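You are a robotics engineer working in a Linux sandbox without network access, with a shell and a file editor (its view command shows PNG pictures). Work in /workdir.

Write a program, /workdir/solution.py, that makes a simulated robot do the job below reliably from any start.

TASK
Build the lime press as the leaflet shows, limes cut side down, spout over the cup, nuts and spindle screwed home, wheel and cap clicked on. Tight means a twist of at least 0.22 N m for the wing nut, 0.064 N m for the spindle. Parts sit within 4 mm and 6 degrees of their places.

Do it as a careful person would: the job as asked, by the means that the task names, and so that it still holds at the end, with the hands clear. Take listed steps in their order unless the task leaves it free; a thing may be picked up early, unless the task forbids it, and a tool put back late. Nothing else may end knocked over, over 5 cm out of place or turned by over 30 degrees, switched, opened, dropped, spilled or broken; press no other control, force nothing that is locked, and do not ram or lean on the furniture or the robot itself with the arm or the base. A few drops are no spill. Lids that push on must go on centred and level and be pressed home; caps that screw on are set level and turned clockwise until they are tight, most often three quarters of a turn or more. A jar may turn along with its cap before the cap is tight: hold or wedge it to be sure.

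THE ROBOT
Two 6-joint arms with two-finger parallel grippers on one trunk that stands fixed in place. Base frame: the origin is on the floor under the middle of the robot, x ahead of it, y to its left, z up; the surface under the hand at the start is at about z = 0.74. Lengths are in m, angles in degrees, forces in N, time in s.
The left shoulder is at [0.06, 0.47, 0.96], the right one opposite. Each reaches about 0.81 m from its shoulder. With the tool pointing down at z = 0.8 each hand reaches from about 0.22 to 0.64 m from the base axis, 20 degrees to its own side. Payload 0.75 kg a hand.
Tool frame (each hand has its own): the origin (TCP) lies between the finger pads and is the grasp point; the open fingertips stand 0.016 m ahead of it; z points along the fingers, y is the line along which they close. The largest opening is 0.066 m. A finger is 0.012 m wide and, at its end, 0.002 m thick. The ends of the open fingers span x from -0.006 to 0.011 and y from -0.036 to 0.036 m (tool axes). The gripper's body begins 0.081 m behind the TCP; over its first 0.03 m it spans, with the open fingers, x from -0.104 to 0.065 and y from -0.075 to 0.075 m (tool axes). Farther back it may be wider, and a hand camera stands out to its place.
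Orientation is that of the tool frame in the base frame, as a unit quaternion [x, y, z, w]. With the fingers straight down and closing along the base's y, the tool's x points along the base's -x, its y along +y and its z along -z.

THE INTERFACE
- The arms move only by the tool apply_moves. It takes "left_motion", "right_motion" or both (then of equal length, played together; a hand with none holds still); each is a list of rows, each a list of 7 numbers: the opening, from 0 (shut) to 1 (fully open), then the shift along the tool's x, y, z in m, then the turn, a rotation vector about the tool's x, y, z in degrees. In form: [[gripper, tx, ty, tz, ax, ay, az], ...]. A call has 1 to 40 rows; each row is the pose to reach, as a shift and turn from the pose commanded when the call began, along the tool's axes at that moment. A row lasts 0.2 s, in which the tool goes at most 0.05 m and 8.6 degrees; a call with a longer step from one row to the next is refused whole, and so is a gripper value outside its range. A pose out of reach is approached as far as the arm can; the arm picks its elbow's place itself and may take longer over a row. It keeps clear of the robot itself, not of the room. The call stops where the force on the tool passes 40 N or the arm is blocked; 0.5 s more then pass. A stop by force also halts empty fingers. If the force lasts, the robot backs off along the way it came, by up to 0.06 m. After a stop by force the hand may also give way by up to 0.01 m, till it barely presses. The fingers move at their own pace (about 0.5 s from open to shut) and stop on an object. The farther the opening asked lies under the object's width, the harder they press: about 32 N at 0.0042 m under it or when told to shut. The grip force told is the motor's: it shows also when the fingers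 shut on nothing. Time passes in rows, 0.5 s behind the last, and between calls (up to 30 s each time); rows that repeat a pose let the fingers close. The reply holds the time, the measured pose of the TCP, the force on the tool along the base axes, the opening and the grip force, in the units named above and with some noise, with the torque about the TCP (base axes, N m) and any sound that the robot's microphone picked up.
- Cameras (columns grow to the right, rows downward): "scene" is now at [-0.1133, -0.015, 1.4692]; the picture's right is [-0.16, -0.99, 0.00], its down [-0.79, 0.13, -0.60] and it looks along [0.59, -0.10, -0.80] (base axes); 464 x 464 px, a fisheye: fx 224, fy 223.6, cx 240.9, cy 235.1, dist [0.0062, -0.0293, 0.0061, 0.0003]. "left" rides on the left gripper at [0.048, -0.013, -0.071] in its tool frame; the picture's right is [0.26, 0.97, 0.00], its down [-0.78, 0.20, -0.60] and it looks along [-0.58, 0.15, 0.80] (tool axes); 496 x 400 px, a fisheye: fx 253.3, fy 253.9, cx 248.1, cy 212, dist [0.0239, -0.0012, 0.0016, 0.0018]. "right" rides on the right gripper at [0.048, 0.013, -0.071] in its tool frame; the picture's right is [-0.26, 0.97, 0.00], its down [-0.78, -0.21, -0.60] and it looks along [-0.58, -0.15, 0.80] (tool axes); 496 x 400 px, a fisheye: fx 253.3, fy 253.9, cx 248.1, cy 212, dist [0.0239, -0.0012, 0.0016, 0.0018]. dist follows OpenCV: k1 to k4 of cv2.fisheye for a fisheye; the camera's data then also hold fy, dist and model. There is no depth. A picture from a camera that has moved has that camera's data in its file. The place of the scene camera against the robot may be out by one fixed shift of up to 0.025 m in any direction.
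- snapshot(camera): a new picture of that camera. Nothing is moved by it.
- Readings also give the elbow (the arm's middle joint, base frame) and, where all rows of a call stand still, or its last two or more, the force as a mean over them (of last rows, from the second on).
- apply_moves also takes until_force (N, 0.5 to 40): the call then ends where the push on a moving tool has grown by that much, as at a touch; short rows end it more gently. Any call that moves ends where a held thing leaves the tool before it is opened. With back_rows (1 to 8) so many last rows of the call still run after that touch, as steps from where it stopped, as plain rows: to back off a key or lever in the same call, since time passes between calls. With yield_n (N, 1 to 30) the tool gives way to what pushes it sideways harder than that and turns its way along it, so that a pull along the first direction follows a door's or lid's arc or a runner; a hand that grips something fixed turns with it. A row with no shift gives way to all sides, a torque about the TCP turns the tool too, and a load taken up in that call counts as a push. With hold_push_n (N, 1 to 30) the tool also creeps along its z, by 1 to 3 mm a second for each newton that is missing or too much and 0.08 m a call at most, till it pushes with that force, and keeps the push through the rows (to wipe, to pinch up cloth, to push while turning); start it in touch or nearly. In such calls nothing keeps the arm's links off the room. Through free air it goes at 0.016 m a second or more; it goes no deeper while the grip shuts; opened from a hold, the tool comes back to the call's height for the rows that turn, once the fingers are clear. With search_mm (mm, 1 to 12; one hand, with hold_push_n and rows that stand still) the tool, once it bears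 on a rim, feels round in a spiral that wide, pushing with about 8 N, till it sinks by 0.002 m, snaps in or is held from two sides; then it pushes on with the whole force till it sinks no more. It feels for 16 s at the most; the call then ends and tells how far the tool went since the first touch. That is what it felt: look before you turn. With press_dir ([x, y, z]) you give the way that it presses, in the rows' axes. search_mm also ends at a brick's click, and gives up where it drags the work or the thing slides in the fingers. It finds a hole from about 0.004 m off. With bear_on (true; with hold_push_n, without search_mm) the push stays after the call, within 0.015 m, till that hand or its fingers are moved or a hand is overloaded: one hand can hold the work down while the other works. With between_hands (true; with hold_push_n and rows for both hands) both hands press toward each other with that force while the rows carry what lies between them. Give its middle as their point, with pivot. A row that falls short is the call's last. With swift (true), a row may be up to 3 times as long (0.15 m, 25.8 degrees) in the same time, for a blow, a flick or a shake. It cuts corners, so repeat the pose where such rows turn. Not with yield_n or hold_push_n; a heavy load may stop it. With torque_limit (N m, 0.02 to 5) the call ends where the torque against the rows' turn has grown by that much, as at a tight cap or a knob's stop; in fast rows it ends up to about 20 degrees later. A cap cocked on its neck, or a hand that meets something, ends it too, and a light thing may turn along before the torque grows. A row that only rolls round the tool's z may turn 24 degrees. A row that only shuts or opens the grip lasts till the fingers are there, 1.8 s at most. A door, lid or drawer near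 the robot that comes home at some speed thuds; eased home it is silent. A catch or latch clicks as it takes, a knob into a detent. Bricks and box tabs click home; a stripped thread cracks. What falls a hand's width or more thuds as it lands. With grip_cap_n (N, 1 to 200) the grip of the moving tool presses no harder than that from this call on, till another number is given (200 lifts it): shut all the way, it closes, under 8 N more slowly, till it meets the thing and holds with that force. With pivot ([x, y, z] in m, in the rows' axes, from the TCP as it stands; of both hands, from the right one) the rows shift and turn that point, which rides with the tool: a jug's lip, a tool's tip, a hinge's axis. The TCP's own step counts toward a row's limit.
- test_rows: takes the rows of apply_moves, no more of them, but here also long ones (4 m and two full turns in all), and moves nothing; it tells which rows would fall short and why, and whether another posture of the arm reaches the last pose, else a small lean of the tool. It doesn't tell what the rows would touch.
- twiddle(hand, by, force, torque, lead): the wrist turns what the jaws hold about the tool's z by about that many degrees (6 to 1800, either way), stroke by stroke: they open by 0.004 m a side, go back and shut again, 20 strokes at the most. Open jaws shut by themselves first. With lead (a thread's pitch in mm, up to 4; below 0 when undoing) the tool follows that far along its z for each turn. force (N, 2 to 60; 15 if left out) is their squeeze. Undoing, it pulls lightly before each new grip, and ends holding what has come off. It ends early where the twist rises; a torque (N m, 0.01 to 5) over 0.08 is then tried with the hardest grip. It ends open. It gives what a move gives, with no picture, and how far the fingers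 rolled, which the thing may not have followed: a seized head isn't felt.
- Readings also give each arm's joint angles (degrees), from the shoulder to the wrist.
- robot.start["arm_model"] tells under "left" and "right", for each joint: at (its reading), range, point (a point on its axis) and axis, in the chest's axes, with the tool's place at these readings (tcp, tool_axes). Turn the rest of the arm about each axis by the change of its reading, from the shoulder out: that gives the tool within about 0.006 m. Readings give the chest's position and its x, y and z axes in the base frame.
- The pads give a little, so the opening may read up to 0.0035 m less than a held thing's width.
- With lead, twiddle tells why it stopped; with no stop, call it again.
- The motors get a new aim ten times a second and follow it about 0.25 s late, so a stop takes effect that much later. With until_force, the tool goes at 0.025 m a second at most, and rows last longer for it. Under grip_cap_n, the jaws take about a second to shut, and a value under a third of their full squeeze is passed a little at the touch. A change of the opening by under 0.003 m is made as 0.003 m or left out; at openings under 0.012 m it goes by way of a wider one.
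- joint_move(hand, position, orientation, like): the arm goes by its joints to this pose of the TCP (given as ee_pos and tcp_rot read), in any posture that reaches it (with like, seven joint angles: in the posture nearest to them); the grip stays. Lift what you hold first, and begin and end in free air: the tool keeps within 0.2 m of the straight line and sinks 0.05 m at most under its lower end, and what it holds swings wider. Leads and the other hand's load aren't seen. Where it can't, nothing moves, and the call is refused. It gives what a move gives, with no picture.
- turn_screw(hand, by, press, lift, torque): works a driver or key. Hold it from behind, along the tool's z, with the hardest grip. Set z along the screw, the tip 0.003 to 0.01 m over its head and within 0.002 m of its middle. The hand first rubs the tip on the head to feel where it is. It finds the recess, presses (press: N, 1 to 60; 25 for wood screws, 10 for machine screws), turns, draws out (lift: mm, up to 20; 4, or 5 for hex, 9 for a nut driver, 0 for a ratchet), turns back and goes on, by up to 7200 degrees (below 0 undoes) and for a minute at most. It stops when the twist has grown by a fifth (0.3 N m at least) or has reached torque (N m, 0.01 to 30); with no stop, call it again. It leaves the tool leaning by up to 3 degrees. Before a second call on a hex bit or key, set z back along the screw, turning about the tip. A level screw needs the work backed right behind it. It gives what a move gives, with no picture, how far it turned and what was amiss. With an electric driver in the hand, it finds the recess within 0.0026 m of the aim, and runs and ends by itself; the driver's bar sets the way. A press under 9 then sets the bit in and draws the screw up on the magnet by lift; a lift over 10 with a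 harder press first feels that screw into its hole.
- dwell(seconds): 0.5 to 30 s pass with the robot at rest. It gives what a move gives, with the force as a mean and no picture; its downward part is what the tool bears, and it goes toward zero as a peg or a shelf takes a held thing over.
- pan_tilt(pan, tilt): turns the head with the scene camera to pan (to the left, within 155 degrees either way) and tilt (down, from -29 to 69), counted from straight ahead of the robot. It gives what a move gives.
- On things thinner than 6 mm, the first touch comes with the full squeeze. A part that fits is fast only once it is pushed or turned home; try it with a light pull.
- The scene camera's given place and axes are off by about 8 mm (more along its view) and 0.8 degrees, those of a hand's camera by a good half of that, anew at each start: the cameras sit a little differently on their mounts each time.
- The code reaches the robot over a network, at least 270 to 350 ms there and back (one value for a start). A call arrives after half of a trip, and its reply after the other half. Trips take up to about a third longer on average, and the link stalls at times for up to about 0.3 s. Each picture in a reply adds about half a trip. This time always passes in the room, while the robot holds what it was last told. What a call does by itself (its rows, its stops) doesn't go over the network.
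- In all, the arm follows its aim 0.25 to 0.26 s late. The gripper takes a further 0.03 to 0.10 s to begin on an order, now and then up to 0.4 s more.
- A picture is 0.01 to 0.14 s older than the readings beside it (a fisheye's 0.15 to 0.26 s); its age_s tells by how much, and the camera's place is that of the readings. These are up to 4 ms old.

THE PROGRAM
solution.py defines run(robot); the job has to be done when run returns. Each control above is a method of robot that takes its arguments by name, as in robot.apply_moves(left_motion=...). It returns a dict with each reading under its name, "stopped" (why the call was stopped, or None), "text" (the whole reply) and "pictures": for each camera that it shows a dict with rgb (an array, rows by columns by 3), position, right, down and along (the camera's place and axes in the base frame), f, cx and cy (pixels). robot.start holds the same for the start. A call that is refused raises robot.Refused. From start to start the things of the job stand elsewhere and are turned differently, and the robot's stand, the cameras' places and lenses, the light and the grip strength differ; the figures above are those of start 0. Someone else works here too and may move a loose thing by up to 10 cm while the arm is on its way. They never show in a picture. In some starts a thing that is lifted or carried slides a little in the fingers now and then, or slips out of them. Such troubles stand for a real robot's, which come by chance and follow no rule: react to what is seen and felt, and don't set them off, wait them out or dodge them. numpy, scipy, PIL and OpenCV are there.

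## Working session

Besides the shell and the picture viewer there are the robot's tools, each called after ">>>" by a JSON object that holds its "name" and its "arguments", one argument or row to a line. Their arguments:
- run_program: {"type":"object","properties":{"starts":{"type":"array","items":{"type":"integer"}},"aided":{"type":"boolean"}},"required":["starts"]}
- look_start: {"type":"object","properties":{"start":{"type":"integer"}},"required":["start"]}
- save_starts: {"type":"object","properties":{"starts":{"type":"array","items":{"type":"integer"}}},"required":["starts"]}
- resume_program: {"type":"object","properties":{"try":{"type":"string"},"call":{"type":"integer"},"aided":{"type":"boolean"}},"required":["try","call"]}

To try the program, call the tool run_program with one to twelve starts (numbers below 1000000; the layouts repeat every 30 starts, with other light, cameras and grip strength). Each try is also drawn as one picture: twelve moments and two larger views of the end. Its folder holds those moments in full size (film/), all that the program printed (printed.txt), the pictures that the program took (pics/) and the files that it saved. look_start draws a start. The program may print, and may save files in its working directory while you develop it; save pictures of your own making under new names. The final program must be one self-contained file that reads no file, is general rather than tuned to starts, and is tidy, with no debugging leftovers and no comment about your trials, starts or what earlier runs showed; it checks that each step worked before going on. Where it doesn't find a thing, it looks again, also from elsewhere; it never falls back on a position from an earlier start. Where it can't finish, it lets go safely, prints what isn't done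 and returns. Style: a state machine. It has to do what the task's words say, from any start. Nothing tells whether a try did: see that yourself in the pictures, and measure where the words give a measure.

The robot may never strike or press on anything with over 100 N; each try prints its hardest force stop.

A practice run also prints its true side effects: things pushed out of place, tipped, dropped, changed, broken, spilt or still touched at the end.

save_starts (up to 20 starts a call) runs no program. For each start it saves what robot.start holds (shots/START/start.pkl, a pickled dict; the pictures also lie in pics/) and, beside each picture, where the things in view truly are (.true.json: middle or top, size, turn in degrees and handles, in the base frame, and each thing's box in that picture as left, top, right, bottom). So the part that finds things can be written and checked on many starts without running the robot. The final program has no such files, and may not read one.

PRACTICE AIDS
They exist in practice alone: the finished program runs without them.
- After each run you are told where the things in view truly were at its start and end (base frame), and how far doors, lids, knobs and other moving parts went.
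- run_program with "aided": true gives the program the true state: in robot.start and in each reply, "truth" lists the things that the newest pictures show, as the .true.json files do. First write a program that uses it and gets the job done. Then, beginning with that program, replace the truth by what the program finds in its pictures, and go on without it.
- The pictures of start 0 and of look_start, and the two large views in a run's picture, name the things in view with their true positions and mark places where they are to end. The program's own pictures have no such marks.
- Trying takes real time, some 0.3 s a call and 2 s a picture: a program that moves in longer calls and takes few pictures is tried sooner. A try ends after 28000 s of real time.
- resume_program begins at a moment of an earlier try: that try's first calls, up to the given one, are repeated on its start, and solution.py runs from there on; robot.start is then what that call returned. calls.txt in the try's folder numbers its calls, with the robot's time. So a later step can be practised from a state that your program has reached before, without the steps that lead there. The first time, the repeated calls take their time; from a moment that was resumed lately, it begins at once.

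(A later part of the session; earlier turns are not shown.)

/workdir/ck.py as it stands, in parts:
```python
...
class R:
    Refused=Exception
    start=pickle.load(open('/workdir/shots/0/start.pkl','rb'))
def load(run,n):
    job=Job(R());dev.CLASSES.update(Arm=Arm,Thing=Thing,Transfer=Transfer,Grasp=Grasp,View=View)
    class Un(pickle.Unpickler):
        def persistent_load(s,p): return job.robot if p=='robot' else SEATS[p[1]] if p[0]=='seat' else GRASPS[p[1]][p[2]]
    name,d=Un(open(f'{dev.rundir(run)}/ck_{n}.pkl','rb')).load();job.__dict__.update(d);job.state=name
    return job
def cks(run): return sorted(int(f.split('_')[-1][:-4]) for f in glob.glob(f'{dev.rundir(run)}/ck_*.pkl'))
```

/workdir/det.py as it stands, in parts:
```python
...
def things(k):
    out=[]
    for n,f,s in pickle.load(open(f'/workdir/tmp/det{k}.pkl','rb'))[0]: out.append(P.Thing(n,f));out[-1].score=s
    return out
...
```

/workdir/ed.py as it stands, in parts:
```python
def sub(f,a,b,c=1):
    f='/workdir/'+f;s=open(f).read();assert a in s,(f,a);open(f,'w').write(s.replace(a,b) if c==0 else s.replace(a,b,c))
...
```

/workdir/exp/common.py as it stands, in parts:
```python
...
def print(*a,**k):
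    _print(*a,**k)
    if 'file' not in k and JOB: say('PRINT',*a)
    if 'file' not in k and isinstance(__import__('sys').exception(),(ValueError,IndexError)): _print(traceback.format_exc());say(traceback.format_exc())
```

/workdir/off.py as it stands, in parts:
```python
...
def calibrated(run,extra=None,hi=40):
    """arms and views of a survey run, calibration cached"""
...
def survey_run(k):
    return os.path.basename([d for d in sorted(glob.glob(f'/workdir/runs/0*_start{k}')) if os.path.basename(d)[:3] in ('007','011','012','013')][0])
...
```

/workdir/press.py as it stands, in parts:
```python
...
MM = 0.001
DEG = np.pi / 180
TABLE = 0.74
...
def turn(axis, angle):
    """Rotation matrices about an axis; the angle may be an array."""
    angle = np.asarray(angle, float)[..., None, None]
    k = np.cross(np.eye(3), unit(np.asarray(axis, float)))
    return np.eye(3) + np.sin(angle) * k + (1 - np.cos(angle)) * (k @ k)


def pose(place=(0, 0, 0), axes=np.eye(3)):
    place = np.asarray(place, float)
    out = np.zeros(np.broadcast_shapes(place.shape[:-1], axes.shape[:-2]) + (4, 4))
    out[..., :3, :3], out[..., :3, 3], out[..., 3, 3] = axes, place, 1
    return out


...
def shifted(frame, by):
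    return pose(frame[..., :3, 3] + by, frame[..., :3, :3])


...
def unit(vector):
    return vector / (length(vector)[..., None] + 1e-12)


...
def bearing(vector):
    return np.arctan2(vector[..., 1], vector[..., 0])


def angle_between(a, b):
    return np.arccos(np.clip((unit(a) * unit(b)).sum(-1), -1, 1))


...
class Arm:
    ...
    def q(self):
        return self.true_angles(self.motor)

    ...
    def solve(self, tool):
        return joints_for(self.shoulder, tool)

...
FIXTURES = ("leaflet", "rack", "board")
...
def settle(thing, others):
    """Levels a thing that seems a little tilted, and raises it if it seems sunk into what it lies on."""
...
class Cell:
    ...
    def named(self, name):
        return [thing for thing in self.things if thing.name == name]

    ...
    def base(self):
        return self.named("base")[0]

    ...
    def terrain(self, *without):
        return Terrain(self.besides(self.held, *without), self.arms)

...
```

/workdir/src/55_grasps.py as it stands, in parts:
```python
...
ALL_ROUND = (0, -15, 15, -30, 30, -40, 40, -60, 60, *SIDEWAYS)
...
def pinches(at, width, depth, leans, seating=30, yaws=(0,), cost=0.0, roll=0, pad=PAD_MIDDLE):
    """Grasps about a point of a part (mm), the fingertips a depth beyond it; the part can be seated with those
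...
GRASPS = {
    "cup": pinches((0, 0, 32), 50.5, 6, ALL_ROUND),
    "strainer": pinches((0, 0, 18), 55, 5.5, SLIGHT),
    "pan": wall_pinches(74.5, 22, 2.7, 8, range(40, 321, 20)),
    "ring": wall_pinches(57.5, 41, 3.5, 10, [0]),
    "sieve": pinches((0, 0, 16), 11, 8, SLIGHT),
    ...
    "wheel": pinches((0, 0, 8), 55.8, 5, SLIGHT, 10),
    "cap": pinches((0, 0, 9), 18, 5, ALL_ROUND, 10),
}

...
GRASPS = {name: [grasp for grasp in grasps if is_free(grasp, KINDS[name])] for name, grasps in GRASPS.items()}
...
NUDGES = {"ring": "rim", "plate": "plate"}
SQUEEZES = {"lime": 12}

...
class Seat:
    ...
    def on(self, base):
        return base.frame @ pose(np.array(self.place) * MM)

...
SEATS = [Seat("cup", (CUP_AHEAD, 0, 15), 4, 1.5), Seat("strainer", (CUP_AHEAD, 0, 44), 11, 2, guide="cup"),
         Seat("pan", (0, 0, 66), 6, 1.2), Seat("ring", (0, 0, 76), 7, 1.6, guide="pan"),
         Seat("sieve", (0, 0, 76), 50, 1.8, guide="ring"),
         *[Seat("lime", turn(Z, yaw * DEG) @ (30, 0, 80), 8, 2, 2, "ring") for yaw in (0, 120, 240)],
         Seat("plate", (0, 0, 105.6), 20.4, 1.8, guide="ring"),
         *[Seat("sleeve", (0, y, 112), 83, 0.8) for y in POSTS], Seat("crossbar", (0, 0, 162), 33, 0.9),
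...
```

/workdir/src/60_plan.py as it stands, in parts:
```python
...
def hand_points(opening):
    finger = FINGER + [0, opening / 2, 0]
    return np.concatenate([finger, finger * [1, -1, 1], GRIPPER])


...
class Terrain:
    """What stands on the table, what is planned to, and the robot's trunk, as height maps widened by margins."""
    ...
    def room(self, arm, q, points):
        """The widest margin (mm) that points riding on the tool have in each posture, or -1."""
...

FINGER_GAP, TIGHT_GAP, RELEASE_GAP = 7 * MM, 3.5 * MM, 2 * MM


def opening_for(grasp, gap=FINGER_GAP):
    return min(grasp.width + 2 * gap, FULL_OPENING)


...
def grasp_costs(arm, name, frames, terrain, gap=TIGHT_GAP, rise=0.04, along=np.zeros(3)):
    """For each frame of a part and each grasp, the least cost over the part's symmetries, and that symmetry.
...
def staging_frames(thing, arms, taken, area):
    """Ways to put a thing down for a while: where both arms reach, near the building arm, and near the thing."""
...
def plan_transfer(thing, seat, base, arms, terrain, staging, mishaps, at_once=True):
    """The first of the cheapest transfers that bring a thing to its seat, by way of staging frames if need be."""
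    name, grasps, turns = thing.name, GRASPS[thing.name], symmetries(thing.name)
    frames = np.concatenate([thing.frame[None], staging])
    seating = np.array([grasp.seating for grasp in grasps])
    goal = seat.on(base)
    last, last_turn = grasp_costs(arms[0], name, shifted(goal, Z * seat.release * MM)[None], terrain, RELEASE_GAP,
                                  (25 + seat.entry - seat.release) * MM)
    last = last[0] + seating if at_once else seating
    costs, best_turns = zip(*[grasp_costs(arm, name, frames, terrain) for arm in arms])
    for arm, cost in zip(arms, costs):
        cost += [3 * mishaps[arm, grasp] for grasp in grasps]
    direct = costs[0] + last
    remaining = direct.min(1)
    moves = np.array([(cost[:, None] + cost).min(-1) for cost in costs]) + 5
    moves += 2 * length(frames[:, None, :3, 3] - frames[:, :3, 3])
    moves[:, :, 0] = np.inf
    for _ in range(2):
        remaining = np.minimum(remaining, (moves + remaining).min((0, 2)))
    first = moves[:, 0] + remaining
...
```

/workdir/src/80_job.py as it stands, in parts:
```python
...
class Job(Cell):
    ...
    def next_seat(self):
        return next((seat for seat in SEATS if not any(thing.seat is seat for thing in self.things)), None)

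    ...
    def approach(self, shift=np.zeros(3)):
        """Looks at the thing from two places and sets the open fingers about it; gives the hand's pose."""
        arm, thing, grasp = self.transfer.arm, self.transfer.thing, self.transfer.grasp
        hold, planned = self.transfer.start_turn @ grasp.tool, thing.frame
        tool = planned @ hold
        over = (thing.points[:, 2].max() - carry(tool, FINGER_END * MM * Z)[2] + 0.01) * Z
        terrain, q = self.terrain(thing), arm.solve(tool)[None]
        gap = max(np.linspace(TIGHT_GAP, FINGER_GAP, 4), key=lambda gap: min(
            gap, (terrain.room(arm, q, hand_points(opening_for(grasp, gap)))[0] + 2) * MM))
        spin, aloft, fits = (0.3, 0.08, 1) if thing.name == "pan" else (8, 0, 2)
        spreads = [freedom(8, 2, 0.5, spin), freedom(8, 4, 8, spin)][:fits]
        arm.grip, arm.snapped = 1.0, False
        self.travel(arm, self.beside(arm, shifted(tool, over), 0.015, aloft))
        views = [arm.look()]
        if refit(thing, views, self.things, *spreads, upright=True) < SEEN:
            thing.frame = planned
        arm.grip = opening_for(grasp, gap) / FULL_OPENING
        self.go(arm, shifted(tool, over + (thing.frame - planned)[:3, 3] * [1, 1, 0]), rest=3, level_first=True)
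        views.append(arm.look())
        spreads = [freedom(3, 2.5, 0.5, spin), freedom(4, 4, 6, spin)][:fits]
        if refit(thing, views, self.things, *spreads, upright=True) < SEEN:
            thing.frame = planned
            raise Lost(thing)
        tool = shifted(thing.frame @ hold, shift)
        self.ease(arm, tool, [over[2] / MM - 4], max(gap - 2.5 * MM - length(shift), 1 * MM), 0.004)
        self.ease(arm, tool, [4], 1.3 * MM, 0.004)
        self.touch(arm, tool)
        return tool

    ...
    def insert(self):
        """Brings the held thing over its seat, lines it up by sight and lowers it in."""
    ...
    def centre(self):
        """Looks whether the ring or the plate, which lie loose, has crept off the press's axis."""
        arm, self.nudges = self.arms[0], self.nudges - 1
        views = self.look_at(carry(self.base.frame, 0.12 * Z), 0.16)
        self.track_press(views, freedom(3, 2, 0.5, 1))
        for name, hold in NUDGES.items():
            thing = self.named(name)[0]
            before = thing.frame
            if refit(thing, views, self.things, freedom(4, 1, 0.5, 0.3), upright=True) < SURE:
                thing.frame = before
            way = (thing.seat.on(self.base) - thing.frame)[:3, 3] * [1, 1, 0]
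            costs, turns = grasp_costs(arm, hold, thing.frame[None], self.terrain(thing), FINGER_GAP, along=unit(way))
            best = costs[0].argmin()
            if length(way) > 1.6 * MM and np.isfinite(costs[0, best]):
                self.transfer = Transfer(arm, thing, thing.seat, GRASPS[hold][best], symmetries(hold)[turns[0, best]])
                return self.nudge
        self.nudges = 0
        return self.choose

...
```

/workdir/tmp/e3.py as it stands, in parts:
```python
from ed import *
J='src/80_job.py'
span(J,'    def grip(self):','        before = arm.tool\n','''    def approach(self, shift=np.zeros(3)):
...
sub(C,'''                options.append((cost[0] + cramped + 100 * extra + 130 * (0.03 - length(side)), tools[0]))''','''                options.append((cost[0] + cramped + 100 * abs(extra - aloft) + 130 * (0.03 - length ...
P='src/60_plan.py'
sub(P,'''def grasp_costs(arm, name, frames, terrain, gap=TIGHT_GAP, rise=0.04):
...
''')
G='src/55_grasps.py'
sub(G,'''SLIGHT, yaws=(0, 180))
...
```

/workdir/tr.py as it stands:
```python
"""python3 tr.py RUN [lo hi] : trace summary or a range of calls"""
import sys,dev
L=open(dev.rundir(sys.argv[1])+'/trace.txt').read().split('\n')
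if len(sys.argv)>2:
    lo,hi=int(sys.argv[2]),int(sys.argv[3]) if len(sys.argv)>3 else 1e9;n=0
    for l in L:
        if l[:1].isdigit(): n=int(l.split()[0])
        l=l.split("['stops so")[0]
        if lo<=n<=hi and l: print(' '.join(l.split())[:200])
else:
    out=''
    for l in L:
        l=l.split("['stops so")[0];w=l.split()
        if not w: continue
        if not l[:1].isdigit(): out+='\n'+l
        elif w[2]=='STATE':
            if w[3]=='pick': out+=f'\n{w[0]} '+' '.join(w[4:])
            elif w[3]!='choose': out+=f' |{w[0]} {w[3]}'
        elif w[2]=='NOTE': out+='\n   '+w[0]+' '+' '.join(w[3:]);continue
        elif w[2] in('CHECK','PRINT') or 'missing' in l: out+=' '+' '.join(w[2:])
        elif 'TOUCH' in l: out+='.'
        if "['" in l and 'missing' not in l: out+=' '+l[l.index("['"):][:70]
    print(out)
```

```bash
cd /workdir && cat > tmp/e1.py <<'E'
import sys;sys.path.insert(0,'/workdir')
from ed import *
sub('src/55_grasps.py','''    "cap": pinches((0, 0, 9), 18, 5, ALL_ROUND, 10),
''','''    "cap": pinches((0, 0, 9), 18, 5, ALL_ROUND, 10) + pinches((0, 0, 17.5), 18, 7, (-50, 50, 58), 0, (0, 5, 10), 2),
''')
sub('src/60_plan.py','''FINGER_GAP, TIGHT_GAP, RELEASE_GAP = 7 * MM, 3.5 * MM, 2 * MM
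''','''FINGER_GAP, TIGHT_GAP, RELEASE_GAP = 7 * MM, 3.5 * MM, 2 * MM
BRUSHING = np.array([2, 4, 6]) * MM
''')
sub('src/60_plan.py','''    """The first of the cheapest transfers that bring a thing to its seat, by way of staging frames if need be."""
''','''    """The first of the cheapest transfers that bring a thing to its seat, by way of staging frames if need be.
    Where nothing else will do, the back of a finger may brush what stands beside the thing."""
''')
sub('src/60_plan.py','''    for arm, cost in zip(arms, costs):
        cost += [3 * mishaps''','''    for arm, cost, best_turn in zip(arms, costs, best_turns):
        for overlap in BRUSHING:
            shut = np.isinf(cost[0])
            brushing, brushing_turn = grasp_costs(arm, name, frames[:1], terrain, TIGHT_GAP - overlap)
            cost[0, shut], best_turn[0, shut] = brushing[0, shut] + 20 + 3 * overlap / MM, brushing_turn[0, shut]
        cost += [3 * mishaps''')
sub('src/80_job.py','''        tool = planned @ hold
        over =''','''        tool = shifted(planned @ hold, shift)
        over =''')
sub('src/80_job.py','''            costs, turns = grasp_costs(arm, hold, thing.frame[None], self.terrain(thing), FINGER_GAP, along=unit(way))
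''','''            goal, terrain = shifted(thing.frame, way), self.terrain(thing)
            costs, turns = grasp_costs(arm, hold, goal[None], terrain, FINGER_GAP, along=unit(way))
''')
E
python3 tmp/e1.py; python3 build.py; awk 'length>120' src/*; cat > tmp/t1.py <<'E'
import sys;sys.path.insert(0,'/workdir')
from ck import *
import det,off,dry
for run,n in (('037',891),('036',913),('035',865),('034',800),('033',800),('032',800)):
    n=[c for c in cks(run) if c<=n][-1] if int(run)>34 else next(c for c in cks(run) if (j:=load(run,c)).next_seat() and j.next_seat().name=='spindle')
    job=load(run,n);pl=job.named('plate')[0];arm=job.arms[0];way=(pl.seat.on(job.base)-pl.frame)[:3,3]*[1,1,0];goal=shifted(pl.frame,way)
    print(run,n,way*1e3,[grasp_costs(arm,'plate',goal[None],job.terrain(pl),g*MM)[0].min().round(1) for g in (5,6,7,8,9)])
rng=np.random.default_rng(0)
for k in range(8,30,2):
    arms,_=off.calibrated(off.survey_run(k)) if k==8 else (load(['030','031','032','033','034','035','036','037'][k//2%8],80 if k//2%8==6 else cks(['030','031','032','033','034','035','036','037'][k//2%8])[1]).arms,0)
    T=[t for t in det.things(8) if t.name in (*FIXTURES,'cap','base')];cap=[t for t in T if t.name=='cap'][0];base=T[0];base.frame=pose((.43,.2,TABLE),turn(Z,150*DEG))
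    for t in T: t.frame=shifted(t.frame,np.array([*rng.normal(0,.001,2),0]))
    settle(cap,T);terr=Terrain([t for t in T if t is not cap],arms)
    try:
        tr=plan_transfer(cap,SEATS[-1],base,arms,terr,staging_frames(cap,arms,terr.maps[0]>0,np.array([[.3,-.5],[.76,.6]])),Counter())
        t=cap.frame@tr.start_turn@tr.grasp.tool;q=tr.arm.solve(t)
        print(k,tr.arm.side,GRASPS['cap'].index(tr.grasp),'az',round(bearing(t[:3,2])/DEG),'lean',round(angle_between(t[:3,2],-Z)/DEG),(q/DEG).round(),[int(terr.room(tr.arm,q[None],hand_points(opening_for(tr.grasp,g*MM)))[0]) for g in (3.5,1.5,-.5,-2.5)],tr.goal[:3,3])
    except Failed as e: print(k,e)
E
python3 tmp/t1.py; python3 tr.py 037 378 393 | cut -c1-150| sed 's/ [0-9]*s\/[0-9]*//';python3 mont.py 037 380-393 3 0.85
```

```text
037 891 [-2.877  1.247 -0.   ] [np.float64(8.2), np.float64(8.2), np.float64(4.2), np.float64(4.2), np.float64(2.8)]
036 913 [-0.793 -0.675 -0.   ] [np.float64(8.1), np.float64(8.1), np.float64(4.1), np.float64(4.1), np.float64(2.8)]
035 865 [ 0.  0. -0.] [np.float64(8.1), np.float64(8.1), np.float64(4.1), np.float64(2.8), np.float64(2.8)]
034 978 [-2.724  0.261 -0.   ] [np.float64(8.1), np.float64(8.1), np.float64(4.1), np.float64(2.9), np.float64(2.8)]
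033 938 [ 0.891  0.014 -0.   ] [np.float64(8.2), np.float64(8.1), np.float64(4.2), np.float64(4.1), np.float64(2.8)]
032 832 [-2.547  0.721 -0.   ] [np.float64(8.1), np.float64(8.1), np.float64(4.1), np.float64(4.1), np.float64(2.7)]
8 right 29 az 11 lean 58 [ 43.  69.  50. -75.  28.  91.] [-1, -1, 0, 2] [0.36 0.04 0.74]
10 right 21 az 16 lean 50 [  41.   68.   47.  -49.   26. -117.] [-1, -1, 0, 2] [0.36 0.04 0.74]
12 right 24 az 16 lean 50 [ 41.  68.  46. -47.  27.  61.] [-1, 0, 0, 2] [0.36 0.04 0.74]
14 right 21 az 16 lean 50 [  41.   68.   47.  -49.   26. -117.] [-1, -1, 0, 2] [0.36 0.04 0.74]
16 right 21 az 16 lean 50 [  41.   68.   47.  -48.   26. -118.] [-1, -1, 0, 2] [0.36 0.04 0.74]
18 right 29 az 11 lean 58 [ 43.  68.  50. -75.  28.  91.] [-1, -1, 0, 2] [0.36 0.04 0.74]
20 right 29 az 11 lean 58 [ 43.  69.  50. -74.  28.  91.] [-1, -1, 0, 2] [0.36 0.04 0.74]
22 right 24 az 16 lean 50 [ 41.  68.  45. -46.  27.  60.] [0, 2, 2, 4] [0.36 0.04 0.74]
24 right 21 az 16 lean 50 [  41.   68.   48.  -49.   26. -117.] [-1, -1, 0, 2] [0.36 0.04 0.74]
26 right 24 az 16 lean 50 [ 41.  67.  47. -48.  26.  62.] [-1, -1, 0, 2] [0.36 0.04 0.74]
28 right 24 az 16 lean 50 [ 41.  68.  47. -48.  26.  62.] [0, 2, 2, 4] [0.36 0.04 0.74]
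378 l 4 [273.2 -47.8 783.3] err [ 2.4 -0.4 2.4] [ 0.1 0.4 -0.3] F [ 4.1 -8.6 -5.6] op41.1
378 STATE insert left lime seat w44 lean25
379 l 36 [499.8 161.7 895.9] err [-2.3 1.8 -0.2] [-0.1 0.1 -0. ] F [ 0.4 -0.7 1.6] op41.3
380 fit HELD lime [380] 0.47 [-2.2 -0.3 -0.8] [ 0. -0. -0.] 0.1s
380 fit base [380] 0.00 [0. 0. 0.] [0. 0. 0.] 0.0s
380 fit ring [380] 0.53 [-0.4 -0.1 -0. ] [ 0. -0. -0.] 0.0s
381 l 10 [484.7 189.1 855.3] err [ 0.2 -0.3 1.3] [-0.1 -0.1 -0.2] F [ 0.5 -1. 3.1] op41.3
382 fit HELD lime [382] 0.38 [-1.8 0.4 -0.9] [-0. -0. 0.] 0.1s
382 fit base [380, 382] 0.36 [-0. 0. 0.] [-0. 0. 0.] 0.1s
382 fit ring [380, 382] 0.50 [0.1 0.1 0.2] [-0.1 0. 0.1] 0.1s
383 l 2 [485.4 188.8 851.9] err [1.6 0.7 2.7] [-0.3 0.1 0. ] F [-2.8 0. 2.2] op41.3
384 l 1 [485.4 188.8 848.9] err [ 0.4 -0.3 -0. ] [-0. 0.1 0. ] F [ 1.4 -1.1 1.7] op41.3
385 l 5 TOUCH [485.4 188.8 840.4] err [1.8 1.1 0.5] [-0.2 0.3 0.1] F [-1.5 0.3 2.2] op41.3
386 fit HELD lime [386] 0.45 [-7.4 0.7 3.6] [-0. 0. 0.] 0.0s
387 l 1 TOUCH [485.4 188.8 839.4] err [1.2 0.5 0.1] [0. 0.2 0. ] F [ 0.5 -1.5 4.2] op41.3
388 l open 48.0 -> 48.4 sq0 moved [ 0.1 -0.3 -0.1]
389 l 4 [484.3 188.6 869.8] err [-0.6 -1.4 0.3] [0. 0.1 0.3] F [-0.3 0. -4.4] op48.4
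389 STATE check left lime seat w44 lean25
390 l open 66.0 -> 66.0 sq0 moved [-0.2 0.1 -0.4]
392 l 9 [497.5 160.2 895.2] err [-0.4 -0.1 -0.5] [0.3 0.2 0. ] F [ 0.3 -0.4 3.2] op66.0
393 fit base [391, 393] 0.37 [-0.7 0.1 0.7] [ 0.2 -0. -0. ] 0.1s
393 fit lime [391, 393] 0.47 [ 0. 2.4 -0.8] [-0.1 0.3 0.1] 0.2s
393 CHECK lime [-0.4 2.4 0.7] [0.1 0.3 0. ] True
393 STATE choose
393 STATE pick left plate seat w23 lean0
```

View /workdir/tmp/a.png

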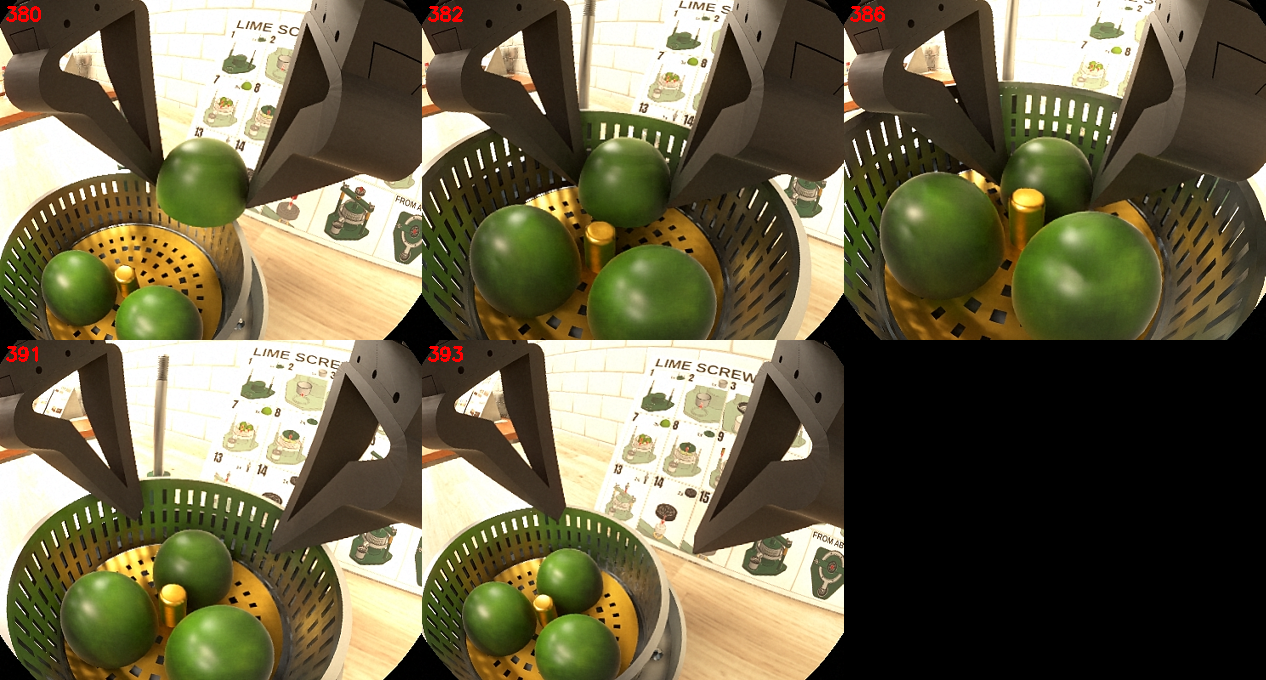

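```bash
cd /workdir && sed -i 's/SQUEEZES = {"lime": 12}/SQUEEZES = {"lime": 20}/' src/55_grasps.py && bash cfg.sh '{"resume":["037",870],"state":"centre","set":{"nudges":4},"until":"wheel","at":"pick"}' && python3 mock.py | tail -3; python3 tr.py mock | cut -c1-150 | tail -9; bash cfg.sh '{"troubles":12}'; python3 build.py >/dev/null; bash cfg.sh '{"troubles":12}'; tail -c 300 solution.py; (nohup nice python3 dry2.py "[8,29,*range(8),*range(9,29)]" 2 > tmp/dry2_2.txt 2>&1 &)
```

```text
clock 175.84999999999974 calls 954 cpu 9 real 8
 |870 centre
874 right spindle stage w28 lean90. |884 put_down.
891 left spindle seat w28 lean40. |902 insert............. |923 regrip. |933 screw |949 check CHECK spindle [-0. 0. 0.] [ 0. 0. 50.] True PRINT clock 
tate):
        return state.__name__==cfg.get('at','insert') and job.transfer.thing.name==cfg.get('until') or job.troubles>cfg.get('troubles',99)
    drive(job,state,stop)
    print('clock',job.arms[0].reply['clock'],'calls',job.robot.n,'cpu',round(time.process_time()),'real',round(time.time()-T0))
```

>>> {"name": "run_program", "arguments": {
  "starts": [38]
}}

```text
start 38: the program ran to its end; ended at 2673 s after 1098 calls; force stops 0; side effects: none; picture: runs/038_start38/film.png
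truly, at the start (base frame, m): screw press base middle [0.533, 0.09, 0.837], turned -90.0 degrees; juice cup middle [0.367, 0.007, 0.76], turned 115.0 degrees; pip strainer middle [0.378, 0.225, 0.751], turned -94.0 degrees; juice pan middle [0.58, 0.356, 0.754], turned -77.0 degrees; slotted press ring middle [0.689, 0.554, 0.765], turned -34.0 degrees; brass sieve middle [0.462, 0.545, 0.752], turned 175.0 degrees; lime half middle [0.379, -0.179, 0.759], turned 29.0 degrees; lime half middle [0.454, -0.296, 0.759], turned -18.0 degrees; lime half middle [0.36, -0.352, 0.761], turned -134.0 degrees; press plate middle [0.39, 0.334, 0.759], turned -81.0 degrees; crossbar middle [0.51, -0.428, 0.75], turned 180.0 degrees; brass sleeve middle [0.753, -0.372, 0.765], turned -130.0 degrees; washer middle [0.597, -0.22, 0.757], turned -90.0 degrees; brass sleeve middle [0.458, -0.069, 0.765], turned -157.0 degrees; washer middle [0.597, -0.26, 0.757], turned -90.0 degrees; wing nut middle [0.371, 0.158, 0.748], turned 114.0 degrees
truly, at the end (base frame, m): screw press base middle [0.399, 0.207, 0.837], turned -114.0 degrees; juice cup middle [0.336, 0.235, 0.774], turned 137.0 degrees; pip strainer middle [0.337, 0.234, 0.794], turned -89.0 degrees; juice pan middle [0.425, 0.195, 0.82], turned -113.0 degrees; slotted press ring middle [0.438, 0.19, 0.841], turned -46.0 degrees; brass sieve middle [0.439, 0.19, 0.828], turned 91.0 degrees; lime half middle [0.411, 0.203, 0.833], turned -132.0 degrees; press plate middle [0.439, 0.19, 0.865], turned -90.0 degrees; crossbar middle [0.438, 0.19, 0.912], turned -114.0 degrees; brass sleeve middle [0.399, 0.104, 0.877], turned 179.0 degrees; brass sleeve middle [0.476, 0.275, 0.877], turned -166.0 degrees; wing nut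 middle [0.476, 0.275, 0.932], turned 77.0 degrees; spindle middle [0.776, -0.151, 0.753], turned -83.0 degrees; hand wheel middle [0.525, -0.193, 0.748], turned -161.0 degrees; end cap middle [0.649, -0.049, 0.749], turned -32.0 degrees; parts board middle [0.627, -0.2, 0.757], turned -90.0 degrees
pick: the nut isn't gripped
pick: the nut isn't where it should be
pick: the nut isn't where it should be
put_down: the nut isn't where it should be
pick: the spindle isn't where it should be
pick: the spindle isn't gripped
pick: the spindle isn't where it should be
choose: the spindle can't be brought to its place as it seems to lie
choose: the spindle can't be brought to its place as it seems to lie
choose: the spindle can't be brought to its place as it seems to lie
choose: the spindle can't be brought to its place as it seems to lie
choose: the spindle can't be brought to its place as it seems to lie
choose: the spindle can't be brought to its place as it seems to lie
clock 2556.4 calls 1098 cpu 300 real 2092
```

```bash
cd /workdir && python3 tr.py 038 | cut -c1-260 | sed 's/CHECK [a-z]* //g' | tail -60; cat tmp/dry2_2.txt | grep -E "FAIL|\*|!|^8:"; wc -l tmp/dry2_2.txt
```

```text
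 |0 survey |38 locate [('board', 0.32), ('pan', 0.3)] missing ['nut'] |46 search |73 locate [('board', 0.32), ('pan', 0.3), ('nut', 0.3)] missing []
73 left plate stage w23 lean0. |84 put_down.
91 left strainer stage w55 lean0. |100 put_down.
107 left nut stage w39 lean50. |117 put_down. |124 drag
141 left cup seat w50 lean0. |150 insert. |160 check [ 1.2 -0. -0. ] [-0.6 -0.8 0. ] True
164 left strainer seat w55 lean0. |173 insert.. |184 check [ 0.2 -0.1 -0.1] [ 0.1 0.1 -0. ] True
192 left pan seat w3 lean10. |202 insert.. |214 check [0.2 0.1 0.5] [-0.2 0.1 0.5] True
218 left ring seat w4 lean10. |227 insert.. |239 check [-0.8 -1.2 1.7] [-0.2 0.2 -0. ] True
243 left sieve seat w11 lean0. |252 insert.. |264 check [-0.1 0.5 -0.3] [ 0. 0. -0.] True |268 check [0.4 0.1 0.5] [-0.1 -0. 0.6] True
272 right lime stage w44 lean0. |282 put_down.
289 left lime seat w44 lean25. |301 insert.. |313 check [-1.6 1.3 -0.5] [0.1 0.1 0. ] True
317 right lime stage w44 lean0. |327 put_down.
334 left lime seat w44 lean25. |345 insert.. |356 check [-2.8 -1.4 0.8] [0. 0. 0.] True
360 right lime stage w44 lean0. |371 put_down.
378 left lime seat w44 lean25. |388 insert.. |399 check [1.5 1.9 0.6] [ 0.2 0. -0. ] True
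403 left plate seat w23 lean0. |412 insert.. |425 check [-0.1 0.6 0.9] [ 0.1 -0.1 0. ] True |429 check [ 0.2 0.2 -0.2] [-0.1 0. 0.7] True |433 centre
438 right sleeve stage w18 lean10. |447 put_down.
454 left sleeve seat w18 lean10. |464 insert.. |476 check [-1.8 0.5 -0. ] [0.3 0.3 0. ] True
480 right sleeve stage w18 lean40. |490 put_down.
497 left sleeve seat w18 lean0. |507 insert.. |520 check [-0.3 0.1 0.1] [ 0.2 0.2 -0. ] True
524 right crossbar stage w30 lean10. |534 put_down.
541 left crossbar seat w30 lean10. |551 insert.. |562 check [-0.5 0.6 2.8] [ 7.2 -0.2 0.1] False
566 left crossbar seat w30 lean0. |575 insert.. |588 check [-0.5 -0.3 -0. ] [-0.4 -0.1 -0.1] True
592 right washer stage w21 lean10. |603 put_down.
610 left washer seat w21 lean10. |620 insert... |639 check [ 0.9 -0.5 0.8] [ 0.6 0.2 -0. ] True
643 right washer stage w21 lean10. |653 put_down.
660 left washer seat w21 lean10. |670 insert.. |685 check [ 0.2 -0.1 -0. ] [0.2 0.2 0. ] True
689 left nut seat w17 lean0. |698 insert... |709 screw |759 check [-0.4 -0.4 0.3] [ -0.3 -0.1 -14.2] True
764 left nut stage w39 lean90. PRINT pick: the nut isn't gripped |773 recover
775 left nut stage w39 lean70 PRINT pick: the nut isn't where it should be |779 recover |780 search |785 locate [('board', 0.32), ('pan', 0.32), ('nut', 0.32)] missing []
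785 left nut stage w39 lean50 PRINT pick: the nut isn't where it should be |790 recover |791 search |795 locate [('board', 0.32), ('pan', 0.32)] missing ['nut'] |795 search |803 locate [('board', 0.32), ('pan', 0.32)] missing ['nut'] |807 search |835 locate [(
872 right nut stage w11 lean90. |881 put_down. PRINT put_down: the nut isn't where it should be |888 recover |889 search |893 locate [('board', 0.32), ('pan', 0.32)] missing []
893 right nut stage w11 lean90. |902 put_down.
909 left nut stage w39 lean50. |919 put_down.
927 left nut seat w17 lean0. |936 insert... |947 screw |997 check [-0.1 -0.4 0. ] [ -0.2 0.1 -59.1] True |1002 centre |1006 nudge. |1018 centre |1022 nudge. |1037 centre
1041 right spindle stage w9 lean70 PRINT pick: the spindle isn't where it should be |1046 recover |1047 search |1051 locate [('board', 0.32), ('pan', 0.32)] missing []
1051 right spindle stage w9 lean70. PRINT pick: the spindle isn't gripped |1062 recover
1064 right spindle stage w9 lean90 PRINT pick: the spindle isn't where it should be |1068 recover |1069 search |1073 locate [('board', 0.32), ('pan', 0.32), ('spindle', 0.32)] missing [] PRINT choose: the spindle can't be brought to its place as it seems to li
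8: plateL strainerL nutL50 || [0.43 0.2 ] 150 nutR60 spindleL55 capR58!-1 34 58s
14: panL plateL strainerL || [0.4  0.21] 171 nutR!0 nutR50 nutR60 spindleL45 34 71s
26 tmp/dry2_2.txt
```

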